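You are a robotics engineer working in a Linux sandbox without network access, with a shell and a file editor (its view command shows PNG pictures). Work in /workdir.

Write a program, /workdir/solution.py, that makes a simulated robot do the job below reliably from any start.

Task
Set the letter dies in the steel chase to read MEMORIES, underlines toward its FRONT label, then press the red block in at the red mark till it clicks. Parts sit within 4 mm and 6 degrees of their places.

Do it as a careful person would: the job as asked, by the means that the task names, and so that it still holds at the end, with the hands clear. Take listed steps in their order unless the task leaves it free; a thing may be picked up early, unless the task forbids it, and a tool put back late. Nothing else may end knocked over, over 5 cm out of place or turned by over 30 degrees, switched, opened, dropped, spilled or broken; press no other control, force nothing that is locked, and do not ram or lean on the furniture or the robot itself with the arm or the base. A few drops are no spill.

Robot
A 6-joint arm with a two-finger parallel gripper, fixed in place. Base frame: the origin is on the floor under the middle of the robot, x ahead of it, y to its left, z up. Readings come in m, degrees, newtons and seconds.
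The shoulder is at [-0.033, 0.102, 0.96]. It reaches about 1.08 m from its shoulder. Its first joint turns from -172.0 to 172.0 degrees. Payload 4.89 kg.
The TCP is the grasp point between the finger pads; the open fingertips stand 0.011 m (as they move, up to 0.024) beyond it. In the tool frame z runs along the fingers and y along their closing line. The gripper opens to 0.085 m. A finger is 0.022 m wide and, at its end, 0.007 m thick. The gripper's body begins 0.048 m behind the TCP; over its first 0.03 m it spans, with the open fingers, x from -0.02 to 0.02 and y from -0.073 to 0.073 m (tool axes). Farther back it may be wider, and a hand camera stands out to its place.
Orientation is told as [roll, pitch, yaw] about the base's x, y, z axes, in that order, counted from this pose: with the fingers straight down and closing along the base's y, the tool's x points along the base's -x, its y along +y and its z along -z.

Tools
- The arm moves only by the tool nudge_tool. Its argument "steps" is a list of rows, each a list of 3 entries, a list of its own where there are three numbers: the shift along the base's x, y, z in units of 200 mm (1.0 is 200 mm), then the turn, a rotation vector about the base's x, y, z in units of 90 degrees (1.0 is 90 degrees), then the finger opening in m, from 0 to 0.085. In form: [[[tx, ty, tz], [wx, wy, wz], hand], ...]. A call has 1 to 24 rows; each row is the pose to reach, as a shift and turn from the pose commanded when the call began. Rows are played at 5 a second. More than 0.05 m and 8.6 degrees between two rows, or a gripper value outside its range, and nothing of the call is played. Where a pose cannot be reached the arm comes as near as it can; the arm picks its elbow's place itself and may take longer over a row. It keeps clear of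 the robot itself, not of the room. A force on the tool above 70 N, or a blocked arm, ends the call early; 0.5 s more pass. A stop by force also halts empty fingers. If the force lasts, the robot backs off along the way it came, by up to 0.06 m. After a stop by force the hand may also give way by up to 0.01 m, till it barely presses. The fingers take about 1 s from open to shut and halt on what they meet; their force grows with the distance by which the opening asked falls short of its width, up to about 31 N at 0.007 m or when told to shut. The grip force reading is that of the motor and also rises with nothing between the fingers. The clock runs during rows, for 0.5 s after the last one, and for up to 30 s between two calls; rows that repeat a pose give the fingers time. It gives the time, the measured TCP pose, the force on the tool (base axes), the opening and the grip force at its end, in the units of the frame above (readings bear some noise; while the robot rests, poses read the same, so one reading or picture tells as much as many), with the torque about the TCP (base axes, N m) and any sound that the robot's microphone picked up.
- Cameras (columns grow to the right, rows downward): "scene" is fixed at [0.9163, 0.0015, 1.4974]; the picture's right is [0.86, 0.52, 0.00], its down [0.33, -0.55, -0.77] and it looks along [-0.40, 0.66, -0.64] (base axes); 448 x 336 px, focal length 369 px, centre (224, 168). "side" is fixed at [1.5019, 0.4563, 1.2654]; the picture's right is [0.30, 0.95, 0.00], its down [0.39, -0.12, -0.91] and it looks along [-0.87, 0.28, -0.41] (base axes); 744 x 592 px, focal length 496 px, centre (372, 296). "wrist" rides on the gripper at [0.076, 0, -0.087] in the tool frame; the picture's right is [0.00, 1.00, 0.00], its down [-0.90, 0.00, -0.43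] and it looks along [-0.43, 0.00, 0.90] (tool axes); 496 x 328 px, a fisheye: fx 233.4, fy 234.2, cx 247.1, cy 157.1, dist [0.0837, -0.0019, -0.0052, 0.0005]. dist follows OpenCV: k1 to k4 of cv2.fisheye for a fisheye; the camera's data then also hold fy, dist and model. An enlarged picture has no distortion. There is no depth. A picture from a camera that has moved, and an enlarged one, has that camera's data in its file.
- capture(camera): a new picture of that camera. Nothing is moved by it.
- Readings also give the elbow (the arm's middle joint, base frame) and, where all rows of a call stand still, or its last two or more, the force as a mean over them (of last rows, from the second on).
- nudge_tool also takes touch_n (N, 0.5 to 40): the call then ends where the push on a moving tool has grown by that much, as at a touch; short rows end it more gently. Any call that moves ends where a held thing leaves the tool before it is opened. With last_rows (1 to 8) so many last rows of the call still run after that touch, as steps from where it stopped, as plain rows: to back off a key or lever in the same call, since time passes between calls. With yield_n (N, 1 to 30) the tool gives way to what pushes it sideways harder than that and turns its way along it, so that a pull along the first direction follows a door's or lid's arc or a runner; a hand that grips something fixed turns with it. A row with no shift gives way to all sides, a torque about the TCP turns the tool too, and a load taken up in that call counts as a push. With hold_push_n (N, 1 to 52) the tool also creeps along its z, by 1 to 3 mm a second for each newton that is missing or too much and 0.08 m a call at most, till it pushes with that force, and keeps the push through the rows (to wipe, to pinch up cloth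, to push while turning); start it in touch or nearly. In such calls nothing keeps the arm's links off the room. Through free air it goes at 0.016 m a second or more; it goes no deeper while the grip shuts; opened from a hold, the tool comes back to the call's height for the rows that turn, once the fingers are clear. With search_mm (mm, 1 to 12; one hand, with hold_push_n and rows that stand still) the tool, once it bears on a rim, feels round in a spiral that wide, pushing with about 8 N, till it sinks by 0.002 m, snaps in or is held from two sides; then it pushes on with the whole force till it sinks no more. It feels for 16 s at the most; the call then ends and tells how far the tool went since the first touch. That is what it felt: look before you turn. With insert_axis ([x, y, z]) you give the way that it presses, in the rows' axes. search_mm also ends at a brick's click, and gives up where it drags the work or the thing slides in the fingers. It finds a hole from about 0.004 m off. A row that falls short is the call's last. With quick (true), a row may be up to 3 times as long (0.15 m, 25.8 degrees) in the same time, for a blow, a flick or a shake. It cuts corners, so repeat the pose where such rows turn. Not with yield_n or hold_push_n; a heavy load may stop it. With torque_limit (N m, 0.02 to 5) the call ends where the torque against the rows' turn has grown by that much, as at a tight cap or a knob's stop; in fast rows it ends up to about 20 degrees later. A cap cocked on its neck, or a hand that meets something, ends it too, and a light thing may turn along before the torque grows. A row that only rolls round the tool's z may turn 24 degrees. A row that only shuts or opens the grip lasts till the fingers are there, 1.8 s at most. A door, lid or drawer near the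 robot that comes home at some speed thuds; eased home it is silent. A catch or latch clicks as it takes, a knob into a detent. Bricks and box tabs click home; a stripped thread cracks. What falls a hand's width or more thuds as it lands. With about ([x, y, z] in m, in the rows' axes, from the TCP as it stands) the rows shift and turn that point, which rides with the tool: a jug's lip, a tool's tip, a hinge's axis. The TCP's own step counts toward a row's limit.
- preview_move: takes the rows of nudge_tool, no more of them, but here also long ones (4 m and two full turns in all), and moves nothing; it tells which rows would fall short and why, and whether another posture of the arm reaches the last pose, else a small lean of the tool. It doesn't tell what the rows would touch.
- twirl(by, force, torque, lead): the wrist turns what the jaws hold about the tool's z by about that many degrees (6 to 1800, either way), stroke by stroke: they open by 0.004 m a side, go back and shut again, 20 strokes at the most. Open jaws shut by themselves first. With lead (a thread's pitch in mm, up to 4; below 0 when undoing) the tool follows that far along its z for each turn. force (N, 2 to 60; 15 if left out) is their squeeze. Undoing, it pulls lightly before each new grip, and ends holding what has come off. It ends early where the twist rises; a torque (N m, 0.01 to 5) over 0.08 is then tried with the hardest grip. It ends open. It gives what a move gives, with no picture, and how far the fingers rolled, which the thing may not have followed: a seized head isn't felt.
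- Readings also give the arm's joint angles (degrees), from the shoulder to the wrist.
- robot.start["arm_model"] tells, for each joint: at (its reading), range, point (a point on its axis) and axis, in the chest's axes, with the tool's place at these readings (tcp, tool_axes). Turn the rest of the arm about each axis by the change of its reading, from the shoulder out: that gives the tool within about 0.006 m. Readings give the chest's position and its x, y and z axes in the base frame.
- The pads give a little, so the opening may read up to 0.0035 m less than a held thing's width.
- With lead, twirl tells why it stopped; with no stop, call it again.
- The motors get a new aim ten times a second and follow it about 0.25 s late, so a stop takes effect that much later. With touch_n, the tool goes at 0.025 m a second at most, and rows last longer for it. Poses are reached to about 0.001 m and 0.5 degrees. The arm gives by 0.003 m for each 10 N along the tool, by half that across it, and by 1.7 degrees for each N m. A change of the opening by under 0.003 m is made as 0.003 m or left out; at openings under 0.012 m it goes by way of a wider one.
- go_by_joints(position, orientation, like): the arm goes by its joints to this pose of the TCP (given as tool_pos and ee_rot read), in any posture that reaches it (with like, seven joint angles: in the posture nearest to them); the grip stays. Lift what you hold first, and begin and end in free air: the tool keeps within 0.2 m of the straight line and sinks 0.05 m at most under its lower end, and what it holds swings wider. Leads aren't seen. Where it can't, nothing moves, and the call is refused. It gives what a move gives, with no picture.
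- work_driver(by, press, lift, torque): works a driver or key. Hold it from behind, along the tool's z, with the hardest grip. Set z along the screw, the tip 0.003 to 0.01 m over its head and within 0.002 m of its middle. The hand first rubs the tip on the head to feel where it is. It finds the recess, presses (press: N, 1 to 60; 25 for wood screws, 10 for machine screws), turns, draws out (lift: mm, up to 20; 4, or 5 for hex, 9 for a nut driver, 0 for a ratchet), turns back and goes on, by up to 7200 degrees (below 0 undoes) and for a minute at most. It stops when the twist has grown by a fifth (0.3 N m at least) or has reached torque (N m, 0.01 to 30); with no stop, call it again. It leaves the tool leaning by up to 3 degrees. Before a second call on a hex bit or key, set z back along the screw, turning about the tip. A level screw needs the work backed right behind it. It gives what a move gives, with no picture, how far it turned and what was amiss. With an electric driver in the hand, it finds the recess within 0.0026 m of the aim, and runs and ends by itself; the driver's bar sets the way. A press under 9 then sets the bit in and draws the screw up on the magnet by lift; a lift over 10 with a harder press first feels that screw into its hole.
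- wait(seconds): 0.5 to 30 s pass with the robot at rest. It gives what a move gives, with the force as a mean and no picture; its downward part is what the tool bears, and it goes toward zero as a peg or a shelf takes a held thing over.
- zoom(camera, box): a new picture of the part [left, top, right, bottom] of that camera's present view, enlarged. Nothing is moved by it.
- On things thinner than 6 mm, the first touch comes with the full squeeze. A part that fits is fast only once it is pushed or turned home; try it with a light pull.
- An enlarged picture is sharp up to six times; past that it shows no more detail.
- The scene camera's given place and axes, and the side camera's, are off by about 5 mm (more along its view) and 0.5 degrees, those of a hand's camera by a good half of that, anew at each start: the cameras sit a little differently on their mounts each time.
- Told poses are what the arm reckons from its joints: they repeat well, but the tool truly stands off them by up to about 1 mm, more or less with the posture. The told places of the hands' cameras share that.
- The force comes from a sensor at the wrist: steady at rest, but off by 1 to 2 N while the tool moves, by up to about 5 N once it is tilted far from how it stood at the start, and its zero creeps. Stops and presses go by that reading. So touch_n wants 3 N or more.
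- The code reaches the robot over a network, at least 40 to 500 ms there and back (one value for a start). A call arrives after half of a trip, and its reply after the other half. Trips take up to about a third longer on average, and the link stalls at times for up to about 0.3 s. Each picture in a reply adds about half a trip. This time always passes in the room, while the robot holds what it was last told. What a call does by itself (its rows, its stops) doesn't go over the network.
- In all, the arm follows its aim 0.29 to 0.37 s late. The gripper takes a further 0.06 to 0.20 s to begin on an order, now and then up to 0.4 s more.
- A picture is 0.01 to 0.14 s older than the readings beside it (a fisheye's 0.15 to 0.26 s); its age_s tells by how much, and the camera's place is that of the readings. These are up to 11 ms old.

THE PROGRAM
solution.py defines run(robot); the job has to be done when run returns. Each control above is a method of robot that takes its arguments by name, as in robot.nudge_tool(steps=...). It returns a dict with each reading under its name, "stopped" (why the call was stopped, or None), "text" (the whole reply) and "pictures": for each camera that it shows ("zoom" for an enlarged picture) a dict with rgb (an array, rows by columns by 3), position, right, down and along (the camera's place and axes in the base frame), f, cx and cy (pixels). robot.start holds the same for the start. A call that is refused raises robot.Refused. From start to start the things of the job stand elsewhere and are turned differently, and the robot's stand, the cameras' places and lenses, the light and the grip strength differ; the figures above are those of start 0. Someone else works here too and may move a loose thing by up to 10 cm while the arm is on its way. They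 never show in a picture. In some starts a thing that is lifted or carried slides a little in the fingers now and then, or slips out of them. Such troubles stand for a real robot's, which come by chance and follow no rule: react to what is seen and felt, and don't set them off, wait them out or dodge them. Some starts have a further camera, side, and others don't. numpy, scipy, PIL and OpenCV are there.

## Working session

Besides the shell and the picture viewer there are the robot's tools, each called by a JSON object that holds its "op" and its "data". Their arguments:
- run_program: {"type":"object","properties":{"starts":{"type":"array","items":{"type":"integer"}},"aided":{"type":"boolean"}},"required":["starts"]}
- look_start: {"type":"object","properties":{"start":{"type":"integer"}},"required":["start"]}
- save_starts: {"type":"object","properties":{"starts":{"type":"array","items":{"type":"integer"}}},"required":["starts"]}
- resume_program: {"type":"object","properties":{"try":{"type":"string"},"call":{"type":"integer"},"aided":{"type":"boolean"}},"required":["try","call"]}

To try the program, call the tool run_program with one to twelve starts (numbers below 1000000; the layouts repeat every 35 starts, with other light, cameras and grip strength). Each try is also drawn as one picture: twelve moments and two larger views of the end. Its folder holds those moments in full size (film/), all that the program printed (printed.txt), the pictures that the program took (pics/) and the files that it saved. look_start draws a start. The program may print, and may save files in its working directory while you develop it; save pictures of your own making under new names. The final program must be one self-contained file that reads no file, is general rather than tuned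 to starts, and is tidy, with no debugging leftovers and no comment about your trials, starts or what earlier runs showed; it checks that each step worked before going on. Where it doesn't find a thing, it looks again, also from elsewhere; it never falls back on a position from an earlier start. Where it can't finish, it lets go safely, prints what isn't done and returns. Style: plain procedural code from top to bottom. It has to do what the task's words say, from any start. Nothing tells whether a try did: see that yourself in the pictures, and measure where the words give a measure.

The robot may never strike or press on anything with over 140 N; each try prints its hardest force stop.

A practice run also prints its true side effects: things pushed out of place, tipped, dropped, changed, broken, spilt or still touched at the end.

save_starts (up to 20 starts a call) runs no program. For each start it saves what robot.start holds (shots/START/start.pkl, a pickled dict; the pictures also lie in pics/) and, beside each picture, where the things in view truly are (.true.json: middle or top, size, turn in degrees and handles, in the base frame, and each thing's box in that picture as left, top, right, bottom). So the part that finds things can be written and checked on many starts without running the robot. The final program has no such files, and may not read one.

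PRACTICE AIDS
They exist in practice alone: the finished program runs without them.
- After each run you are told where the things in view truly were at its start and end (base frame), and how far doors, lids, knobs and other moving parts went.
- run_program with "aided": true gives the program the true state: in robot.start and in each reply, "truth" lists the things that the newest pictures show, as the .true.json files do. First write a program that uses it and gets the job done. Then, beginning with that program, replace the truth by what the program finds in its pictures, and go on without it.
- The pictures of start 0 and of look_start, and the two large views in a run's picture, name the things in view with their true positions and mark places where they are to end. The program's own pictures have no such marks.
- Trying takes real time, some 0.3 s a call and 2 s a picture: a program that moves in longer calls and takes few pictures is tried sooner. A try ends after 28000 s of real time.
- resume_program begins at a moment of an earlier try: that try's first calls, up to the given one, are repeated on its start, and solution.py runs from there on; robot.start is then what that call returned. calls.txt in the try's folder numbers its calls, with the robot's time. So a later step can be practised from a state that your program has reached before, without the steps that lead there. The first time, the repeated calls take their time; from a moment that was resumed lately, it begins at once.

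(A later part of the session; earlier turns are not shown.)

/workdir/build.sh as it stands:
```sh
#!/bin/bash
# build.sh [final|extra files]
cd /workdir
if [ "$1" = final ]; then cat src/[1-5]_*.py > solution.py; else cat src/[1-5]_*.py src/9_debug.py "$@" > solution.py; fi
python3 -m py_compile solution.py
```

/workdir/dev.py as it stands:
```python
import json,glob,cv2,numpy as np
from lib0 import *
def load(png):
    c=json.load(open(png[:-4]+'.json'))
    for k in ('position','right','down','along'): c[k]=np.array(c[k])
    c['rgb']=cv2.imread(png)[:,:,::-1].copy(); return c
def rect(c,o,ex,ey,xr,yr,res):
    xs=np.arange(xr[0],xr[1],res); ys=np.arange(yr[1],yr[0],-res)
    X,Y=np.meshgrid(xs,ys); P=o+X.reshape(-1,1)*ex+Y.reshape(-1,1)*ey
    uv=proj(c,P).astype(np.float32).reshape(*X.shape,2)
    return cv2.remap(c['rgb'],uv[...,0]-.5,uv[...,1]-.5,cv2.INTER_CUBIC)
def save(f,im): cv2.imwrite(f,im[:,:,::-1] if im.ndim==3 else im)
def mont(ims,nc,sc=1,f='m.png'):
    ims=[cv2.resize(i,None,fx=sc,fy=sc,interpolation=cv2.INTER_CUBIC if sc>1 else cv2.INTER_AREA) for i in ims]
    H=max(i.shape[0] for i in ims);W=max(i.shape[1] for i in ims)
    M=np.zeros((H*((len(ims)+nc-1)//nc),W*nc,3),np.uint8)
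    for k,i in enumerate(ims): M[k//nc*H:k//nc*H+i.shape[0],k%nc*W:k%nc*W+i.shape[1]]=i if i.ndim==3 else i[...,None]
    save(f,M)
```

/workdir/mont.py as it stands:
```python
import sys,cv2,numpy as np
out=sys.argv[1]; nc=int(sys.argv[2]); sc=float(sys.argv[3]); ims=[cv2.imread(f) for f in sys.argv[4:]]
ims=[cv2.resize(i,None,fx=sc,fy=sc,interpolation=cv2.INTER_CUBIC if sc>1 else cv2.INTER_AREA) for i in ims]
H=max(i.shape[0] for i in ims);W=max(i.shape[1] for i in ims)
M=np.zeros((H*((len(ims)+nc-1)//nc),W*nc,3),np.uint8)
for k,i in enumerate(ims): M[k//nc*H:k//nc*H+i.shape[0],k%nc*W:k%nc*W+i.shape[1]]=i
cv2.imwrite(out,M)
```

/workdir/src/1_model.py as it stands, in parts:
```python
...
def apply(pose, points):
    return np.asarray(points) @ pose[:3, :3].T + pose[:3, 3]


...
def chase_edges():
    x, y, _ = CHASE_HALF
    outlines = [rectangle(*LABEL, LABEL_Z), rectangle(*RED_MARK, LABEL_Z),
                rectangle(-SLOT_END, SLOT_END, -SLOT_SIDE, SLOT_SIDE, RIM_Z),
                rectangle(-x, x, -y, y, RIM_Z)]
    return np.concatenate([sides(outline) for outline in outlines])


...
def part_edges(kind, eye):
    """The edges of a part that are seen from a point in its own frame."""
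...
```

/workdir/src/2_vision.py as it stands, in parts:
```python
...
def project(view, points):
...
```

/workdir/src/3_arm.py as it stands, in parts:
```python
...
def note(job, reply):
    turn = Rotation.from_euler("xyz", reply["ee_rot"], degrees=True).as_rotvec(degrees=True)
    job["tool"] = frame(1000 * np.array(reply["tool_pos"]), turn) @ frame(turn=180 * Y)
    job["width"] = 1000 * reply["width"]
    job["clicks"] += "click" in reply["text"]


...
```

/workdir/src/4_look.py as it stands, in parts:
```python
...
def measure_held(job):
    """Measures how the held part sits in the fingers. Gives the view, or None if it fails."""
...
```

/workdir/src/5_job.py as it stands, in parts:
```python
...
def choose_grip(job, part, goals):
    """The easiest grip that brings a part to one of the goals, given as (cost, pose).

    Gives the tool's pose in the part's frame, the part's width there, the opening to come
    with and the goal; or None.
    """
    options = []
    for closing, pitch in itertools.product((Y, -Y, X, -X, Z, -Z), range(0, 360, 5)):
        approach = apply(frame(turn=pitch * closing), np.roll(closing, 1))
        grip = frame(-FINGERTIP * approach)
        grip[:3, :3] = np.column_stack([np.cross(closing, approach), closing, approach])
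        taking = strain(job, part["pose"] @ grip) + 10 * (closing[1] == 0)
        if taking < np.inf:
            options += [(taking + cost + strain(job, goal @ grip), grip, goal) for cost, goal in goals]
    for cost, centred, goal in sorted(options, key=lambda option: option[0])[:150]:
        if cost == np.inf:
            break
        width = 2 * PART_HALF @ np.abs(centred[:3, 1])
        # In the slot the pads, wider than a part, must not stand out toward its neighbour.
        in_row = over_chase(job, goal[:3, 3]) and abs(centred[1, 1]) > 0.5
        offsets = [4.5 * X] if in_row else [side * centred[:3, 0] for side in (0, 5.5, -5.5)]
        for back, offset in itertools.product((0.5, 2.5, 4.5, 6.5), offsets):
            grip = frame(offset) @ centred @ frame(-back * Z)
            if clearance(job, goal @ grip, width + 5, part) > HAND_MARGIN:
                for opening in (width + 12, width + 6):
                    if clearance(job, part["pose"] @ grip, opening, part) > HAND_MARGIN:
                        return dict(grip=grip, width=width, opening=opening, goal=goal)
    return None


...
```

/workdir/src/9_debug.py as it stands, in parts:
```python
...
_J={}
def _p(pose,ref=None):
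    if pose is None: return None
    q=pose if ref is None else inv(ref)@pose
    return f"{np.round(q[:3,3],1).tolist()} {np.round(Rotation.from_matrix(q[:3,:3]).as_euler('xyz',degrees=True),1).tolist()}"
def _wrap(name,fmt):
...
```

View /workdir/m.jpg

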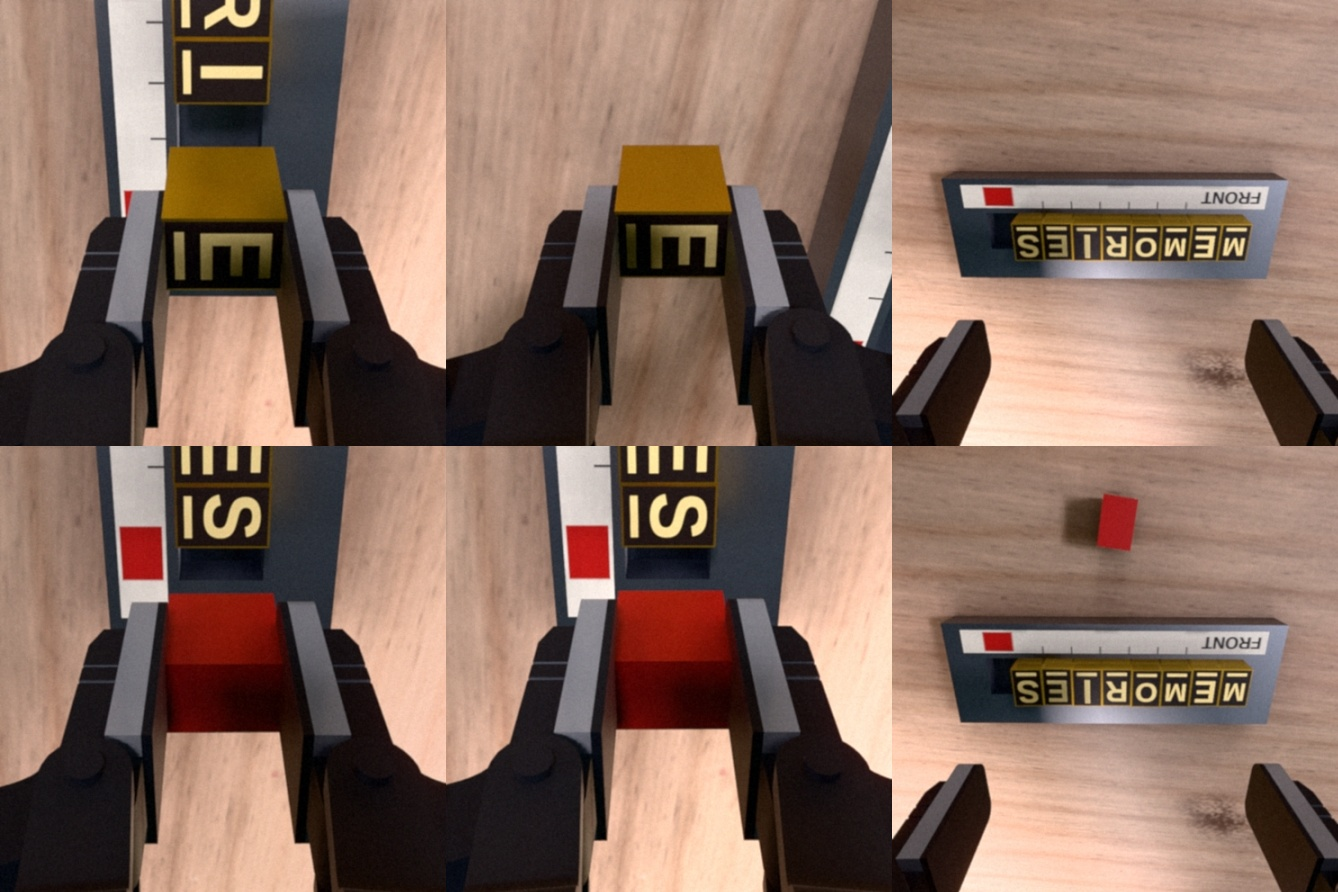

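```bash
cd /workdir && python3 - <<'EOF'
s=open('src/5_job.py').read()
s=s.replace("offsets = [4.5 * X] if in_row else [side * centred[:3, 0] for side in (0, 5.5, -5.5)]",
"onward = job[\"chase\"][:3, 0] @ goal[:3, :3]\n        offsets = [4.5 * onward] if in_row else [side * centred[:3, 0] for side in (0, 5.5, -5.5)]")
open('src/5_job.py','w').write(s)
s=open('src/3_arm.py').read()
s=s.replace('job["clicks"] += "click" in reply["text"]','job["clicks"] += "click" in reply["text"] or "snap" in reply["text"]')
open('src/3_arm.py','w').write(s)
EOF
cat >> src/9_debug.py <<'EOF'
import sys as _s, copy as _c, pickle as _pk
_L=[]; _zoom=zoom
def zoom(job,*a):
    v=_zoom(job,*a); f=_s._getframe(1); names=[]
    while f and len(names)<8: names.append(f.f_code.co_name); f=f.f_back
    loc=_s._getframe(1).f_locals
    _L.append(dict(n=_J['n'],who=names,target=loc.get('target'),job=_c.deepcopy({k:x for k,x in job.items() if k not in('robot','lens')}),
        view={k:x for k,x in v.items() if k not in('rgb','hidden')},jpg=cv2.imencode('.jpg',np.uint8(v['rgb'])[...,::-1],[cv2.IMWRITE_JPEG_QUALITY,98,cv2.IMWRITE_JPEG_SAMPLING_FACTOR,0x111111])[1],hid=cv2.imencode('.png',np.uint8(v['hidden']))[1]))
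    return v
_run=run
def run(robot):
    try: _run(robot)
    finally: _pk.dump(_L,open('looks.pkl','wb'))
EOF
cat > off.py <<'EOF'
import glob,pickle,time,sys,copy
exec(''.join(open(f).read() for f in sorted(glob.glob('/workdir/src/[1-5]_*.py'))))
from dev import mont
import warnings; warnings.filterwarnings('ignore',message='Gimbal')
def _p(pose,ref=None):
    if pose is None: return None
    q=pose if ref is None else inv(ref)@pose
    return f"{np.round(q[:3,3],1).tolist()} {np.round(Rotation.from_matrix(q[:3,:3]).as_euler('xyz',degrees=True),1).tolist()}"
def looks(pat,who=None):
    for f in sorted(glob.glob(f'/workdir/runs/{pat}*/looks.pkl')):
        for l in pickle.load(open(f,'rb')):
            if who and who not in l['who']: continue
            l['run']=f.split('/')[-2]
            l['view']['rgb']=np.float32(cv2.imdecode(l['jpg'],1)[...,::-1]).copy(); l['view']['hidden']=np.float32(cv2.imdecode(l['hid'],0))
            yield l
def draw(view,items,txt=''):
    im=np.uint8(view['rgb']).copy()
    for kind,pose,col in items:
        E=part_edges(kind,apply(inv(pose),view['pose'][:3,3])) if kind else chase_edges()
        for e in E:
            p=(project(view,apply(pose,e))-.5)*16; cv2.line(im,tuple(map(int,p[0])),tuple(map(int,p[1])),col,1,cv2.LINE_AA,4)
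    cv2.putText(im,txt,(4,18),0,.6,(0,255,255),2)
    return im
EOF
./build.sh; cd runs/008_start0/pics; python3 /workdir/mont.py /workdir/m.jpg 3 0.8 234_zoom.png 284_zoom.png 195_zoom.png 197_zoom.png 200_zoom.png $(ls *.png | tail -1); nproc; df -h /workdir | tail -1
```

```text
2
/dev/vda        252G  1.6G   80G   2% /
```

View /workdir/m.jpg

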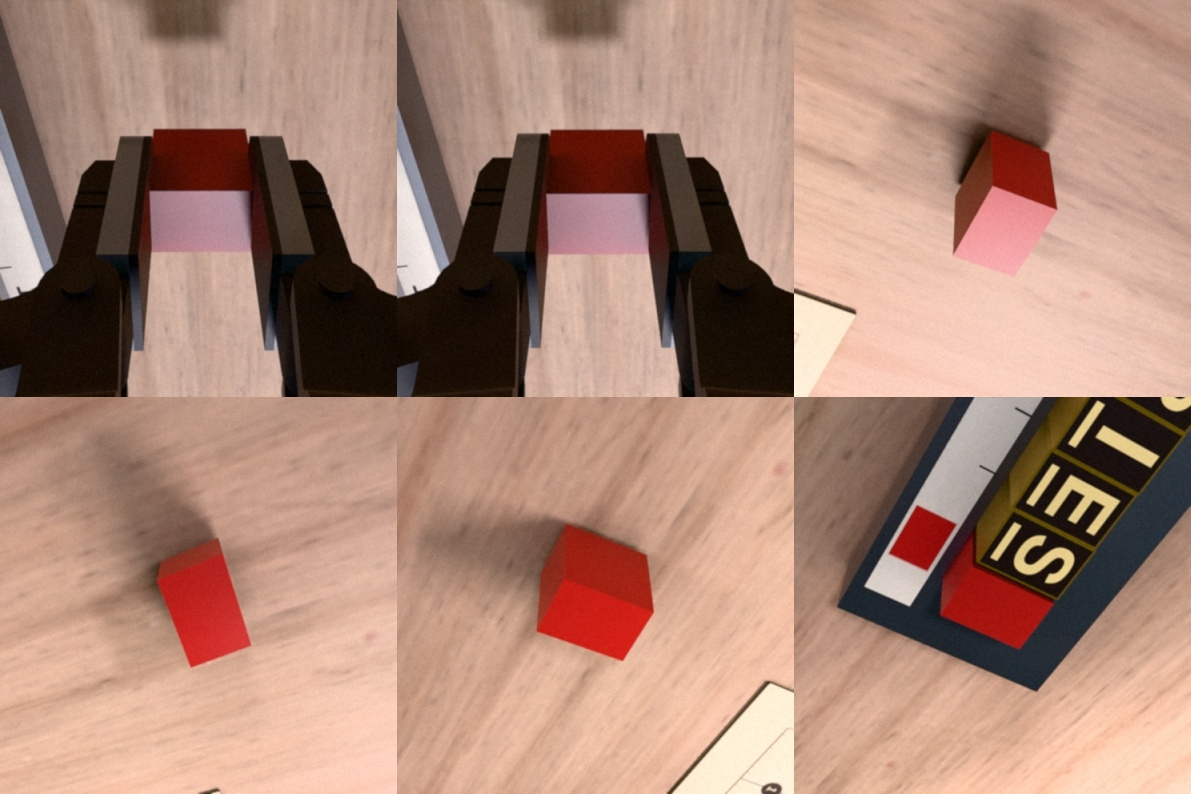

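{"op": "run_program", "data": {"starts": [1,5,11,29]}}

```text
start 1: the program ran to its end; ended at 443 s after 245 calls; force stops 0; side effects: none; picture: runs/009_start1/film.png
truly, at the start (base frame, m): steel chase middle [0.768, 0.544, 0.769], turned -40.0 degrees; letter die middle [0.831, 0.419, 0.773], turned -55.0 degrees; letter die middle [0.657, 0.458, 0.773], turned -73.0 degrees; letter die middle [0.615, 0.672, 0.773], turned -44.0 degrees; letter die middle [0.811, 0.385, 0.773], turned 59.0 degrees; letter die middle [0.634, 0.56, 0.773], turned 58.0 degrees; letter die middle [0.876, 0.468, 0.773], turned -130.0 degrees; letter die middle [0.608, 0.481, 0.773], turned 156.0 degrees; letter die middle [0.627, 0.626, 0.773], turned 5.0 degrees; locking block middle [0.739, 0.436, 0.768], turned -43.0 degrees
truly, at the end (base frame, m): steel chase middle [0.768, 0.544, 0.769], turned -40.0 degrees; letter die middle [0.718, 0.587, 0.781], turned -40.0 degrees; letter die middle [0.73, 0.576, 0.781], turned -40.0 degrees; letter die middle [0.742, 0.566, 0.781], turned -40.0 degrees; letter die middle [0.755, 0.556, 0.781], turned -40.0 degrees; letter die middle [0.767, 0.545, 0.781], turned -40.0 degrees; letter die middle [0.779, 0.535, 0.781], turned -40.0 degrees; letter die middle [0.791, 0.525, 0.781], turned -40.0 degrees; letter die middle [0.803, 0.514, 0.781], turned -40.0 degrees; locking block middle [0.817, 0.502, 0.781], turned -41.0 degrees; card tag middle [1.033, 0.717, 0.761], turned -50.0 degrees; card tag middle [0.986, 0.777, 0.761], turned -44.0 degrees; card tag middle [1.086, 0.664, 0.761], turned -45.0 degrees; window frame middle [0.631, 0.86, 0.761], turned -51.0 degrees; tulle piece middle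 [0.916, 0.87, 0.763], its own corners [[0.845, 0.879, 0.76], [0.923, 0.805, 0.76], [0.984, 0.859, 0.76], [0.906, 0.933, 0.76]], 100% lying open; window backing middle [0.712, 0.932, 0.761], turned -46.0 degrees
truly, parts that move: large tulle bow knot turns from 0 (shut) to 188 (open) degrees: 0 at the start, 0 to 0 on the way, 0 at the end; album cover turns from 0 (shut) to 255 (open) degrees: 24.8 at the start, 24.8 to 24.8 on the way, 24.8 at the end; striped album page turns from 0 (shut) to 255 (open) degrees: 9.3 at the start, 9.3 to 9.3 on the way, 9.3 at the end
 180.0] cpu 0.1
[212 378.0s] fit_edges None met 0.72 [767.3, 543.6, 760.4] [0.0, 0.0, -40.1] cpu 0.0
[213 380.2s] play {'touch_n': 5} stop=False tool [54.7, 0.0, 60.3] [0.1, 1.9, -180.0] F [0.2, 0.1, -0.4] part [49.0, 0.4, 34.2] [-0.1, -0.1, 0.0] cpu 0.0
[214 383.3s] play {'touch_n': 9} stop=True tool [54.7, 0.0, 45.8] [0.1, 1.9, -180.0] F [-0.4, 0.5, 0.7] part [49.0, 0.4, 19.7] [-0.1, -0.1, 0.0] cpu 0.0
[215 385.5s] play {'touch_n': 5} stop=True tool [52.1, -0.1, 45.8] [0.1, 2.0, 179.9] F [2.0, -0.0, -0.5] part [46.5, 0.2, 19.7] [-0.1, -0.2, -0.1] cpu 0.0
[220 392.5s] fit_edges None met 0.95 [767.7, 543.8, 760.4] [0.0, 0.0, -40.1] cpu 0.0
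[220 392.5s] check_row [('E', '[31.0, 0.2, 21.0] [0.0, 0.0, 0.9]'), ('S', '[47.2, -0.3, 21.0] [0.0, 0.0, 1.0]')] row 8 cpu 0.4
[226 399.1s] fit_solid red block n=3 0.89 [738.8, 434.8, 768.4] [-136.9, 90.0, 0.0] cpu 0.2
[226 399.1s] choose_grip red block [738.8, 434.8, 768.4] [-136.9, 90.0, 0.0] -> grip [-19.6, -0.0, 26.2] [0.0, -30.0, 0.0] w22.0 o34.0 goal [64.3, -1.8, 25.4] [-14.0, 0.0, 180.0] cpu 0.3
[229 408.2s] play {'touch_n': 5} stop=False tool [22.4, -100.8, 27.6] [0.5, 60.1, 177.2] F [3.3, -1.3, 1.5] cpu 0.0
[232 413.8s] fit_edges red block met 0.45 [815.3, 501.2, 827.6] [-15.2, -0.4, 139.8] cpu 0.0
[232 413.8s] fit_edges red block met 0.46 [815.7, 500.8, 827.8] [-15.2, -0.3, 139.8] cpu 0.0
[232 413.8s] measure_held True [3.8, -0.3, -31.9] [-0.0, 30.0, -0.0] cpu 0.0
[232 413.8s] fit_edges None met 0.89 [767.9, 543.7, 760.4] [0.0, 0.0, -40.2] cpu 0.0
[233 416.0s] play {'touch_n': 5} stop=False tool [83.4, -10.7, 63.1] [-16.3, -29.2, -172.0] F [0.4, 1.1, 1.5] part [64.1, -4.1, 38.3] [-14.2, -0.2, 179.9] cpu 0.0
[234 418.9s] play {'touch_n': 9} stop=True tool [84.0, -8.4, 51.0] [-15.6, -29.0, -172.3] F [0.6, 1.4, 1.9] part [64.8, -2.0, 26.0] [-13.6, 0.1, 180.0] cpu 0.0
[240 432.5s] play {'touch_n': 6} stop=True tool [70.2, -1.4, 64.6] [1.7, -0.1, 0.1] F [1.1, -0.2, 0.3] cpu 0.0
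[241 435.2s] play {'hold_push_n': 15} stop=False tool [70.2, -0.8, 63.9] [2.1, -0.1, 0.1] F [-0.7, -2.9, 14.8] cpu 0.0
   TEXT 242 heard: snap
[242 437.9s] play {'hold_push_n': 28} stop=False tool [70.9, -1.0, 58.3] [1.9, -0.2, 0.2] F [0.1, -8.2, 28.0] cpu 0.0
[245 443.3s] fit_edges None met 0.96 [767.9, 543.7, 760.4] [0.0, 0.0, -40.2] cpu 0.0
[245 443.3s] check_row [('S', '[47.3, -0.3, 21.0] [0.0, 0.0, 0.6]'), ('red block', '[66.5, -1.0, 27.1] [0.0, 0.0, 40.2]')] row 8 cpu 0.4
Done: the chase reads MEMORIES and the red block has clicked in.

start 5: the program ran to its end; ended at 378 s after 208 calls; force stops 0; side effects: none; picture: runs/009_start5/film.png
truly, at the start (base frame, m): steel chase middle [0.67, 0.477, 0.769], turned -63.0 degrees; letter die middle [0.767, 0.367, 0.773], turned -21.0 degrees; letter die middle [0.556, 0.414, 0.773], turned -78.0 degrees; letter die middle [0.487, 0.434, 0.773], turned -34.0 degrees; letter die middle [0.648, 0.361, 0.773], turned -46.0 degrees; letter die middle [0.481, 0.549, 0.773], turned -100.0 degrees; letter die middle [0.641, 0.295, 0.773], turned -111.0 degrees; letter die middle [0.532, 0.464, 0.773], turned 153.0 degrees; letter die middle [0.566, 0.594, 0.773], turned -22.0 degrees; locking block middle [0.765, 0.263, 0.768], turned 156.0 degrees
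truly, at the end (base frame, m): steel chase middle [0.67, 0.477, 0.769], turned -63.0 degrees; letter die middle [0.64, 0.535, 0.781], turned -63.0 degrees; letter die middle [0.647, 0.521, 0.781], turned -63.0 degrees; letter die middle [0.655, 0.507, 0.781], turned -63.0 degrees; letter die middle [0.662, 0.493, 0.781], turned -63.0 degrees; letter die middle [0.67, 0.478, 0.781], turned -63.0 degrees; letter die middle [0.676, 0.464, 0.781], turned -63.0 degrees; letter die middle [0.684, 0.45, 0.781], turned -63.0 degrees; letter die middle [0.691, 0.436, 0.781], turned -63.0 degrees; locking block middle [0.7, 0.42, 0.781], turned 117.0 degrees; card tag middle [0.928, 0.669, 0.761], turned -50.0 degrees; card tag middle [0.88, 0.729, 0.761], turned -44.0 degrees; card tag middle [0.981, 0.616, 0.761], turned -45.0 degrees; window frame middle [0.524, 0.808, 0.761], turned -51.0 degrees; tulle piece middle [0.809, 0.821, 0.763], its own corners [[0.738, 0.829, 0.76], [0.817, 0.756, 0.76], [0.877, 0.811, 0.76], [0.799, 0.884, 0.76]], 100% lying open; window backing middle [0.604, 0.881, 0.761], turned -46.0 degrees
truly, parts that move: album cover turns from 0 (shut) to 255 (open) degrees: 24.8 at the start, 24.8 to 24.8 on the way, 24.8 at the end; striped album page turns from 0 (shut) to 255 (open) degrees: 9.3 at the start, 9.3 to 9.3 on the way, 9.3 at the end; flowered album page turns from 0 (shut) to 255 (open) degrees: 9.6 at the start, 9.6 to 9.6 on the way, 9.6 at the end
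[175 313.5s] choose_grip red block [598.9, 438.6, 769.6] [165.1, 90.0, 0.0] -> None cpu 0.6
[175 313.5s] choose_grip red block [598.9, 438.6, 769.6] [165.1, 90.0, 0.0] -> grip [-21.0, 0.0, 12.1] [0.0, 60.0, 180.0] w22.0 o34.0 goal [0.0, -80.0, 13.0] [0.0, 0.0, 32.6] cpu 0.5
[177 319.4s] play {'touch_n': 5} stop=False tool [-1.2, -92.7, 28.8] [-0.2, -29.9, 77.4] F [-0.5, -1.0, 0.2] cpu 0.0
[181 327.6s] fit_edges red block met 0.65 [598.8, 438.5, 804.6] [-0.4, -0.3, -29.9] cpu 0.0
[181 327.6s] fit_edges red block met 0.66 [598.7, 438.4, 804.5] [-0.4, -0.2, -29.9] cpu 0.0
[181 327.6s] measure_held True [-0.2, 0.3, -25.2] [0.0, 60.0, 180.0] cpu 0.0
[182 331.8s] play {'touch_n': 5} stop=True tool [-17.9, -91.3, 24.5] [-0.5, 60.1, -147.8] F [-0.9, -0.4, 1.0] part [0.7, -79.6, 12.1] [0.2, -0.1, 32.6] cpu 0.0
[191 343.9s] fit_solid red block n=3 0.91 [600.0, 438.0, 774.6] [0.0, 0.0, 150.2] cpu 0.3
[191 343.9s] choose_grip red block [600.0, 438.0, 774.6] [0.0, 0.0, 150.2] -> grip [-4.5, -0.0, 24.2] [0.0, 0.0, 180.0] w22.0 o34.0 goal [64.2, 0.0, 21.0] [0.0, 0.0, 180.0] cpu 0.5
[193 349.2s] play {'touch_n': 5} stop=False tool [5.2, -76.8, 37.3] [0.1, 0.1, 32.9] F [0.9, 0.1, 0.0] cpu 0.0
[196 353.4s] fit_edges red block met 0.77 [698.9, 419.4, 824.9] [0.2, 0.5, 117.4] cpu 0.0
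[196 353.4s] fit_edges red block met 0.74 [699.0, 419.1, 824.3] [0.2, 0.1, 117.4] cpu 0.0
[196 353.4s] measure_held True [-5.1, -0.6, -24.4] [0.0, 0.0, 180.0] cpu 0.0
[196 353.4s] fit_edges None met 0.84 [669.4, 476.5, 761.6] [0.0, 0.0, -62.6] cpu 0.0
[197 355.7s] play {'touch_n': 5} stop=False tool [69.6, 0.4, 58.6] [-0.2, -0.1, -0.0] F [0.4, -0.2, -0.3] part [64.5, -0.3, 34.2] [0.2, 0.1, 180.0] cpu 0.0
[198 358.5s] play {'touch_n': 9} stop=True tool [69.4, 0.5, 46.9] [0.3, -0.1, -0.0] F [0.8, 0.0, 0.8] part [64.4, -0.0, 22.5] [-0.3, 0.1, 180.0] cpu 0.0
[203 366.9s] play {'touch_n': 6} stop=True tool [70.5, 0.7, 58.0] [0.0, 0.3, -0.0] F [0.5, -0.4, 1.1] cpu 0.0
[204 369.7s] play {'hold_push_n': 15} stop=False tool [70.9, 0.8, 57.7] [0.3, 0.4, 0.1] F [-0.1, -1.9, 15.6] cpu 0.0
   TEXT 205 heard: snap
[205 372.4s] play {'hold_push_n': 28} stop=False tool [71.1, 0.7, 56.7] [0.2, 0.4, 0.1] F [2.4, -7.4, 27.7] cpu 0.0
[208 378.0s] fit_edges None met 0.97 [669.9, 476.4, 761.6] [0.0, 0.0, -62.7] cpu 0.0
[208 378.0s] check_row [('S', '[47.2, -0.5, 21.0] [0.0, 0.0, 0.6]'), ('red block', '[66.6, -0.6, 27.1] [0.0, 0.0, 62.7]')] row 8 cpu 0.4
Done: the chase reads MEMORIES and the red block has clicked in.

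start 11: the program ran to its end; ended at 483 s after 329 calls; force stops 0; side effects: none; picture: runs/009_start11/film.png
truly, at the start (base frame, m): steel chase middle [0.795, 0.627, 0.769], turned -64.0 degrees; letter die middle [0.721, 0.481, 0.773], turned -7.0 degrees; letter die middle [0.717, 0.564, 0.773], turned -97.0 degrees; letter die middle [0.569, 0.647, 0.773], turned -114.0 degrees; letter die middle [0.681, 0.595, 0.773], turned 48.0 degrees; letter die middle [0.661, 0.552, 0.773], turned -76.0 degrees; letter die middle [0.799, 0.408, 0.773], turned -112.0 degrees; letter die middle [0.775, 0.495, 0.773], turned 143.0 degrees; letter die middle [0.633, 0.651, 0.773], turned -21.0 degrees; locking block middle [0.838, 0.439, 0.768], turned -132.0 degrees
truly, at the end (base frame, m): steel chase middle [0.795, 0.627, 0.769], turned -64.0 degrees; letter die middle [0.767, 0.685, 0.781], turned -65.0 degrees; letter die middle [0.713, 0.521, 0.773], turned -60.0 degrees; letter die middle [0.569, 0.647, 0.773], turned -114.0 degrees; letter die middle [0.681, 0.595, 0.773], turned 48.0 degrees; letter die middle [0.661, 0.552, 0.773], turned -76.0 degrees; letter die middle [0.799, 0.408, 0.773], turned -112.0 degrees; letter die middle [0.775, 0.485, 0.773], turned -60.0 degrees; letter die middle [0.633, 0.651, 0.773], turned -21.0 degrees; locking block middle [0.838, 0.439, 0.768], turned -132.0 degrees; window frame middle [0.623, 0.942, 0.761], turned -49.0 degrees; card tag middle [1.03, 0.814, 0.761], turned -48.0 degrees
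truly, parts that move: album cover turns from 0 (shut) to 255 (open) degrees: 24.8 at the start, 24.8 to 24.8 on the way, 24.8 at the end; striped album page turns from 0 (shut) to 255 (open) degrees: 9.3 at the start, 9.3 to 9.3 on the way, 9.3 at the end
 E met 0.69 [712.2, 520.6, 802.8] [-2.8, 0.0, -60.2] cpu 0.0
[292 431.1s] measure_held True [-6.3, 0.2, -28.4] [-20.0, 0.0, -90.0] cpu 0.1
[293 435.2s] play {'touch_n': 5} stop=True tool [60.2, -123.0, 41.8] [0.0, -20.0, 94.0] F [-0.5, -0.3, -0.9] part [59.8, -119.2, 13.0] [0.0, 0.0, 4.0] cpu 0.0
[298 440.3s] fit_edges None met 0.85 [796.3, 627.4, 759.4] [0.0, 0.0, -64.4] cpu 0.0
[298 440.3s] check_row [('M', '[-65.1, -0.1, 21.0] [0.0, 0.0, -0.4]')] row 1 cpu 0.3
[302 442.4s] survey [('E', [714.0, 521.0], -60), ('O', [681.0, 595.0], 47), ('R', [660.0, 551.0], -76), ('S', [633.0, 651.0], -21), ('M', [771.0, 689.0], -65), ('M', [569.0, 647.0], -115), ('I', [799.0, 407.0], -112), ('E', [775.0, 484.0], -59), ('red block', [836.0, 440.0], 0)] cpu 2.5
[302 442.4s] choose_grip M [771.5, 688.7, 772.4] [0.0, 0.0, -64.8] -> None cpu 1.8
[308 454.4s] fit_solid M n=3 0.46 [768.0, 686.4, 779.4] [-8.3, -5.6, 24.4] cpu 0.6
Looking again, as the M is no longer where it was.
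[311 457.7s] fit_edges None met 0.86 [795.1, 626.9, 759.4] [0.0, 0.0, -64.4] cpu 0.0
[311 457.7s] check_row [('M', '[-64.8, -0.2, 21.0] [0.0, 0.0, -0.5]')] row 1 cpu 0.3
[315 459.8s] survey [('O', [681.0, 595.0], 47), ('E', [713.0, 522.0], -60), ('R', [660.0, 552.0], -77), ('S', [633.0, 651.0], -21), ('M', [767.0, 685.0], -65), ('M', [569.0, 647.0], -115), ('I', [799.0, 407.0], -112), ('E', [775.0, 484.0], -59), ('red block', [836.0, 440.0], 0)] cpu 2.7
[315 459.8s] choose_grip E [713.5, 521.5, 772.4] [0.0, 0.0, -60.1] -> grip [0.0, -4.5, 28.4] [0.0, -20.0, 90.0] w16.0 o28.0 goal [-35.3, 0.0, 21.0] [0.0, 0.0, 0.0] cpu 0.2
[317 464.2s] choose_grip E [714.0, 521.7, 772.4] [0.0, 0.0, -59.7] -> grip [0.0, -4.5, 28.4] [0.0, -20.0, 90.0] w16.0 o28.0 goal [-35.3, 0.0, 21.0] [0.0, 0.0, 0.0] cpu 0.3
[319 468.8s] play {'touch_n': 5} stop=False tool [60.1, -122.8, 41.3] [-0.1, -20.0, 94.8] F [-0.4, -0.1, -0.9] cpu 0.0
[322 472.4s] fit_edges E met 0.69 [766.9, 651.8, 831.6] [-6.4, -0.2, -64.3] cpu 0.0
[322 472.4s] measure_held False [-5.6, 0.0, -28.0] [-20.0, 0.0, -90.0] cpu 0.1
Looking again, as the E and the slot aren't seen as they should be.
[325 475.5s] fit_edges E met 0.72 [712.7, 520.6, 803.2] [-2.4, 0.3, -60.2] cpu 0.0
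[325 475.5s] measure_held True [-5.4, 0.1, -28.1] [-20.0, 0.0, -90.0] cpu 0.2
[326 479.7s] play {'touch_n': 5} stop=True tool [60.5, -123.9, 41.4] [0.3, -20.2, 94.1] F [-0.3, -0.7, -1.2] part [59.9, -119.3, 13.2] [0.2, 0.3, 4.2] cpu 0.0
Not done: 1 of 8 dies are set, and they aren't locked.

start 29: the program ran to its end; ended at 649 s after 403 calls; force stops 0; side effects: none; picture: runs/009_start29/film.png
truly, at the start (base frame, m): steel chase middle [0.722, 0.469, 0.769], turned 146.0 degrees; letter die middle [0.678, 0.244, 0.773], turned -99.0 degrees; letter die middle [0.622, 0.436, 0.773], turned 99.0 degrees; letter die middle [0.497, 0.513, 0.773], turned -66.0 degrees; letter die middle [0.638, 0.361, 0.773], turned 10.0 degrees; letter die middle [0.59, 0.408, 0.773], turned -80.0 degrees; letter die middle [0.612, 0.267, 0.773], turned -128.0 degrees; letter die middle [0.718, 0.302, 0.773], turned 136.0 degrees; letter die middle [0.598, 0.599, 0.773], turned -41.0 degrees; locking block middle [0.795, 0.281, 0.768], turned 84.0 degrees
truly, at the end (base frame, m): steel chase middle [0.722, 0.469, 0.769], turned 146.0 degrees; letter die middle [0.75, 0.451, 0.781], turned 146.0 degrees; letter die middle [0.763, 0.441, 0.781], turned 146.0 degrees; letter die middle [0.776, 0.433, 0.781], turned 146.0 degrees; letter die middle [0.737, 0.46, 0.781], turned 146.0 degrees; letter die middle [0.724, 0.469, 0.781], turned 146.0 degrees; letter die middle [0.71, 0.478, 0.781], turned 146.0 degrees; letter die middle [0.697, 0.487, 0.781], turned 146.0 degrees; letter die middle [0.598, 0.599, 0.773], turned -41.0 degrees; locking block middle [0.795, 0.281, 0.768], turned 84.0 degrees
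truly, parts that move: large tulle bow knot turns from 0 (shut) to 188 (open) degrees: 0 at the start, 0 to 0 on the way, 0 at the end; album cover turns from 0 (shut) to 255 (open) degrees: 24.8 at the start, 24.8 to 24.8 on the way, 24.8 at the end; striped album page turns from 0 (shut) to 255 (open) degrees: 9.3 at the start, 9.3 to 9.3 on the way, 9.3 at the end
 the fallen die is no longer where it was.
[337 551.8s] fit_edges None met 0.88 [722.7, 469.2, 760.1] [0.0, 0.0, 145.5] cpu 0.0
[337 551.8s] check_row [('I', '[14.9, -0.5, 21.0] [0.0, 0.0, 0.0]'), ('E', '[30.9, -0.1, 21.0] [0.0, 0.0, 0.8]')] row 7 cpu 0.7
[345 560.8s] survey [('E', [697.0, 487.0], 146), ('I', [711.0, 478.0], 146), ('O', [737.0, 461.0], 145), ('E', [763.0, 442.0], 146), ('M', [776.0, 433.0], 145), ('M', [750.0, 452.0], 145), ('R', [723.0, 470.0], 145), ('red block', [794.0, 282.0], 0), ('fallen die', [555.0, 91.0], 0), ('fallen die', [667.0, 77.0], 0)] cpu 6.0
Looking again, as the fallen die is no longer where it was.
[354 576.7s] fit_edges None met 0.81 [723.0, 469.3, 760.1] [0.0, 0.0, 145.6] cpu 0.0
[354 576.7s] check_row [('I', '[14.9, -0.5, 21.0] [0.0, 0.0, -0.1]'), ('E', '[30.9, -0.2, 21.0] [0.0, 0.0, 0.9]')] row 7 cpu 0.7
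[362 585.8s] survey [('E', [697.0, 487.0], 146), ('I', [711.0, 478.0], 146), ('M', [776.0, 433.0], 145), ('O', [736.0, 461.0], 145), ('M', [750.0, 452.0], 145), ('R', [723.0, 470.0], 145), ('E', [763.0, 442.0], 146), ('red block', [794.0, 282.0], 0), ('fallen die', [555.0, 91.0], 0), ('fallen die', [668.0, 75.0], 0)] cpu 5.9
Looking again, as the fallen die is no longer where it was.
[371 601.5s] fit_edges None met 0.89 [722.9, 469.3, 760.1] [0.0, 0.0, 145.5] cpu 0.0
[371 601.5s] check_row [('I', '[15.0, -0.5, 21.0] [0.0, 0.0, 0.0]'), ('E', '[30.9, -0.1, 21.0] [0.0, 0.0, 0.7]')] row 7 cpu 0.7
[379 611.2s] survey [('I', [711.0, 478.0], 146), ('E', [697.0, 487.0], 146), ('O', [737.0, 461.0], 145), ('E', [763.0, 442.0], 146), ('M', [750.0, 452.0], 145), ('M', [776.0, 433.0], 145), ('R', [723.0, 470.0], 145), ('red block', [794.0, 283.0], 0), ('fallen die', [555.0, 92.0], 0), ('fallen die', [668.0, 77.0], 0)] cpu 6.7
Looking again, as the fallen die is no longer where it was.
[388 627.1s] fit_edges None met 0.88 [722.6, 469.3, 760.1] [0.0, 0.0, 145.5] cpu 0.0
[388 627.1s] check_row [('I', '[14.9, -0.5, 21.0] [0.0, 0.0, -0.1]'), ('E', '[30.9, -0.1, 21.0] [0.0, 0.0, 0.7]')] row 7 cpu 0.7
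[396 636.4s] survey [('E', [697.0, 487.0], 146), ('I', [711.0, 478.0], 145), ('O', [737.0, 460.0], 146), ('M', [750.0, 451.0], 145), ('E', [763.0, 442.0], 146), ('M', [777.0, 433.0], 145), ('R', [724.0, 469.0], 145), ('red block', [795.0, 282.0], 0), ('fallen die', [555.0, 91.0], 0), ('fallen die', [667.0, 76.0], 0)] cpu 6.4
Looking again, as the fallen die is no longer where it was.
Not done: 7 of 8 dies are set, and they aren't locked.
```

```bash
cd /workdir && for r in 1 5 11 29; do echo == $r; grep -n "Looking\|fit_mount\|TEXT" runs/009_start$r/printed.txt | cut -c1-160 | head -20; done; cat > t4.py <<'EOF'
from off import *
import off
ims=[]
for l in looks('009','measure_held'):
    off.look=lambda *a:l['view']; job=l['job']; exp=job['tool']@job['held']['pose']; k=job['held']['kind']
    r=measure_held(job); got=job['tool']@job['held']['pose']
    d=inv(exp)@got
    print(l['run'],l['n'],k,r is not None,_p(d))
    if (r is None or abs(d[2,3])>.01) and len(ims)<12: ims.append(draw(l['view'],[(k,got,(0,255,0))],f"{l['run'][4:]} {l['n']} {r is not None}"))
mont(ims,4,.75,'m.jpg')
EOF
python3 t4.py
```

```text
== 1
16:[14 23.9s] fit_mount [-0.1, -0.2, -3.1] [-0.1, -0.1, -0.2] [767.7, 544.1, 760.4] [0.0, 0.0, -40.1] 0.96 cpu 0.1
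91:Looking again, as the R is no longer where it was.
98:Looking again, as the fingers missed the fallen die.
103:Looking again, as the I is no longer where it was.
109:Looking again, as there is no way to grip the fallen die.
115:Looking again, as there is no way to grip the fallen die.
156:   TEXT 242 heard: snap
== 5
13:[11 21.3s] fit_mount [1.0, -0.0, -6.7] [-0.2, 0.3, 0.3] [669.9, 476.2, 761.6] [0.0, 0.0, -62.6] 0.98 cpu 0.1
75:Looking again, as the fingers missed the I.
139:   TEXT 205 heard: snap
== 11
13:[11 21.1s] fit_mount [0.8, 1.9, -1.0] [-0.0, -0.0, 0.0] [795.7, 627.0, 759.4] [0.0, 0.0, -64.3] 0.98 cpu 0.1
36:Looking again, as the E and the slot aren't seen as they should be.
47:Looking again, as the fingers missed the E.
63:Looking again, as the E and the slot aren't seen as they should be.
75:Looking again, as the E and the slot aren't seen as they should be.
87:Looking again, as the E and the slot aren't seen as they should be.
96:Looking again, as the M is no longer where it was.
105:Looking again, as the E and the slot aren't seen as they should be.
114:Looking again, as the M is no longer where it was.
123:Looking again, as the E and the slot aren't seen as they should be.
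135:Looking again, as the E and the slot aren't seen as they should be.
147:Looking again, as the E and the slot aren't seen as they should be.
159:Looking again, as the E and the slot aren't seen as they should be.
168:Looking again, as the M is no longer where it was.
177:Looking again, as the E and the slot aren't seen as they should be.
186:Looking again, as the M is no longer where it was.
195:Looking again, as the E and the slot aren't seen as they should be.
== 29
13:[11 20.6s] fit_mount [-1.3, 1.5, -8.7] [0.4, 0.1, -0.0] [722.7, 469.5, 760.1] [0.0, 0.0, 145.6] 0.98 cpu 0.1
94:Looking again, as the fallen die is no longer where it was.
98:Looking again, as the fallen die is no longer where it was.
104:Looking again, as the I is no longer where it was.
108:Looking again, as the fallen die is no longer where it was.
112:Looking again, as the fallen die is no longer where it was.
116:Looking again, as the fallen die is no longer where it was.
120:Looking again, as the fallen die is no longer where it was.
127:Looking again, as the fingers missed the fallen die.
131:Looking again, as the fallen die is no longer where it was.
139:Looking again, as the fallen die is no longer where it was.
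143:Looking again, as the fallen die is no longer where it was.
147:Looking again, as the fallen die is no longer where it was.
151:Looking again, as the fallen die is no longer where it was.
155:Looking again, as the fallen die is no longer where it was.
159:Looking again, as the fallen die is no longer where it was.
163:Looking again, as the fallen die is no longer where it was.Traceback (most recent call last):
  File "/workdir/t4.py", line 8, in <module>
    print(l['run'],l['n'],k,r is not None,_p(d))
                                          ^^
NameError: name '_p' is not defined. Did you mean: 'np'?
```

View /workdir/m.jpg

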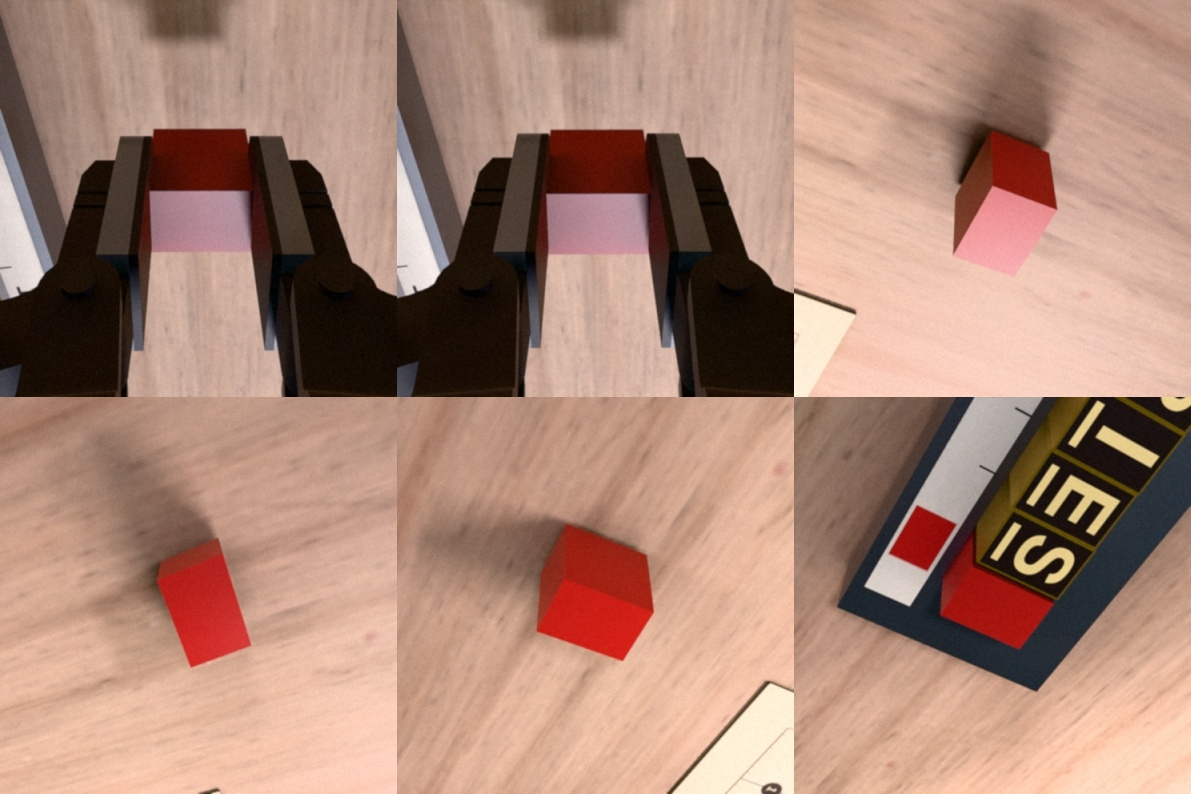

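```bash
cd /workdir && sed -i "1,2c exec(open('off.py').read())" t4.py && sed -i 's/off.look=/look=/' t4.py && python3 t4.py
```

```text
009_start1 29 M True [0.1, -0.2, 0.0] [-0.0, 0.0, -0.0]
009_start1 44 E True [0.1, -0.1, 0.0] [0.0, 0.0, 0.0]
009_start1 59 M True [-0.2, 0.4, -0.0] [-0.0, 0.0, 0.0]
009_start1 74 O True [0.1, -0.5, 0.0] [-0.0, 0.0, 0.0]
009_start1 89 R True [0.4, 0.1, -0.0] [-0.0, 0.0, -0.0]
009_start1 104 I True [-11.0, -0.6, -8.3] [0.0, 1.4, -0.0]
009_start1 191 E True [-4.4, 0.5, -1.9] [0.0, 11.9, 0.0]
009_start1 212 S True [-1.6, 0.4, -1.7] [0.0, -3.2, -0.0]
009_start1 232 red block True [-0.3, -0.3, 0.0] [0.0, 0.0, -0.0]
009_start11 24 M True [0.2, 0.4, 0.0] [-0.0, 0.0, 0.0]
009_start11 44 E False [-0.0, -0.0, 0.0] [0.0, 0.0, -0.0]
009_start11 47 E True [-0.2, 0.2, 0.0] [0.0, 0.0, -0.0]
009_start11 79 E False [0.0, 0.0, 0.0] [0.0, 0.0, 0.0]
009_start11 90 E False [-0.0, 0.0, 0.0] [-0.0, 0.0, 0.0]
009_start11 93 E True [-0.2, 0.4, 0.0] [-0.0, 0.0, 0.0]
009_start11 110 E False [0.0, -0.0, 0.0] [-0.0, 0.0, -0.0]
009_start11 113 E True [-0.2, -0.1, 0.0] [0.0, 0.0, 0.0]
009_start11 130 E False [-0.0, 0.0, 0.0] [-0.0, 0.0, 0.0]
009_start11 133 E True [-0.6, 0.4, -0.0] [-0.0, 0.0, 0.0]
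009_start11 163 E False [-0.0, -0.0, 0.0] [-0.0, 0.0, 0.0]
009_start11 166 E True [-0.1, 0.7, 0.0] [0.0, 0.0, -0.0]
009_start11 196 E False [-0.0, 0.0, 0.0] [-0.0, 0.0, 0.0]
009_start11 199 E True [-0.1, 0.8, 0.0] [0.0, 0.0, -0.0]
009_start11 216 E False [0.0, 0.0, -0.0] [0.0, 0.0, -0.0]
009_start11 219 E True [-0.3, -0.0, 0.0] [0.0, 0.0, 0.0]
009_start11 236 E False [0.0, -0.0, 0.0] [-0.0, 0.0, 0.0]
009_start11 239 E True [0.1, -0.5, 0.0] [0.0, 0.0, 0.0]
009_start11 256 E False [0.0, 0.0, -0.0] [-0.0, 0.0, 0.0]
009_start11 259 E True [-0.2, 0.2, 0.0] [-0.0, 0.0, 0.0]
009_start11 289 E False [-0.0, -0.0, 0.0] [0.0, 0.0, 0.0]
009_start11 292 E True [-0.2, -0.3, 0.0] [0.0, 0.0, 0.0]
009_start11 322 E False [0.0, -0.0, 0.0] [-0.0, 0.0, -0.0]
009_start11 325 E True [-0.1, 0.2, 0.0] [0.0, 0.0, -0.0]
009_start29 30 M True [0.4, -0.3, 0.0] [-0.0, 0.0, 0.0]
009_start29 45 E True [0.7, -0.2, 0.0] [-0.0, 0.0, 0.0]
009_start29 60 M True [-0.3, -0.4, -0.0] [-0.0, 0.0, -0.0]
009_start29 76 O True [0.1, 0.0, 0.0] [0.0, 0.0, 0.0]
009_start29 92 R True [-0.0, -0.1, -0.0] [-0.0, 0.0, 0.0]
009_start29 107 I True [-0.3, -0.3, 0.0] [-0.0, 0.0, -0.0]
009_start29 122 E True [-1.7, -0.1, -3.3] [0.0, -5.1, -0.0]
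009_start5 26 M True [0.8, -0.9, 0.0] [-0.0, 0.0, -0.0]
009_start5 41 E True [-0.4, 0.5, 0.0] [-0.0, 0.0, -0.0]
009_start5 56 M True [0.0, -0.9, 0.0] [0.0, 0.0, -0.0]
009_start5 71 O True [0.5, -0.8, -0.0] [-0.0, 0.0, 0.0]
009_start5 86 R True [0.2, 0.8, -0.0] [-0.0, 0.0, 0.0]
009_start5 114 I True [-0.2, 0.7, 0.0] [-0.0, 0.0, -0.0]
009_start5 130 E True [-0.4, 0.4, 0.0] [-0.0, 0.0, 0.0]
009_start5 145 S True [0.2, 0.8, -0.0] [-0.0, 0.0, -0.0]
009_start5 165 red block True [-0.1, -0.3, -0.0] [0.0, 0.0, 0.0]
009_start5 181 red block True [1.0, -0.3, 0.0] [-0.0, 0.0, -0.0]
009_start5 196 red block True [0.5, 0.6, 0.0] [0.0, 0.0, -0.0]
```

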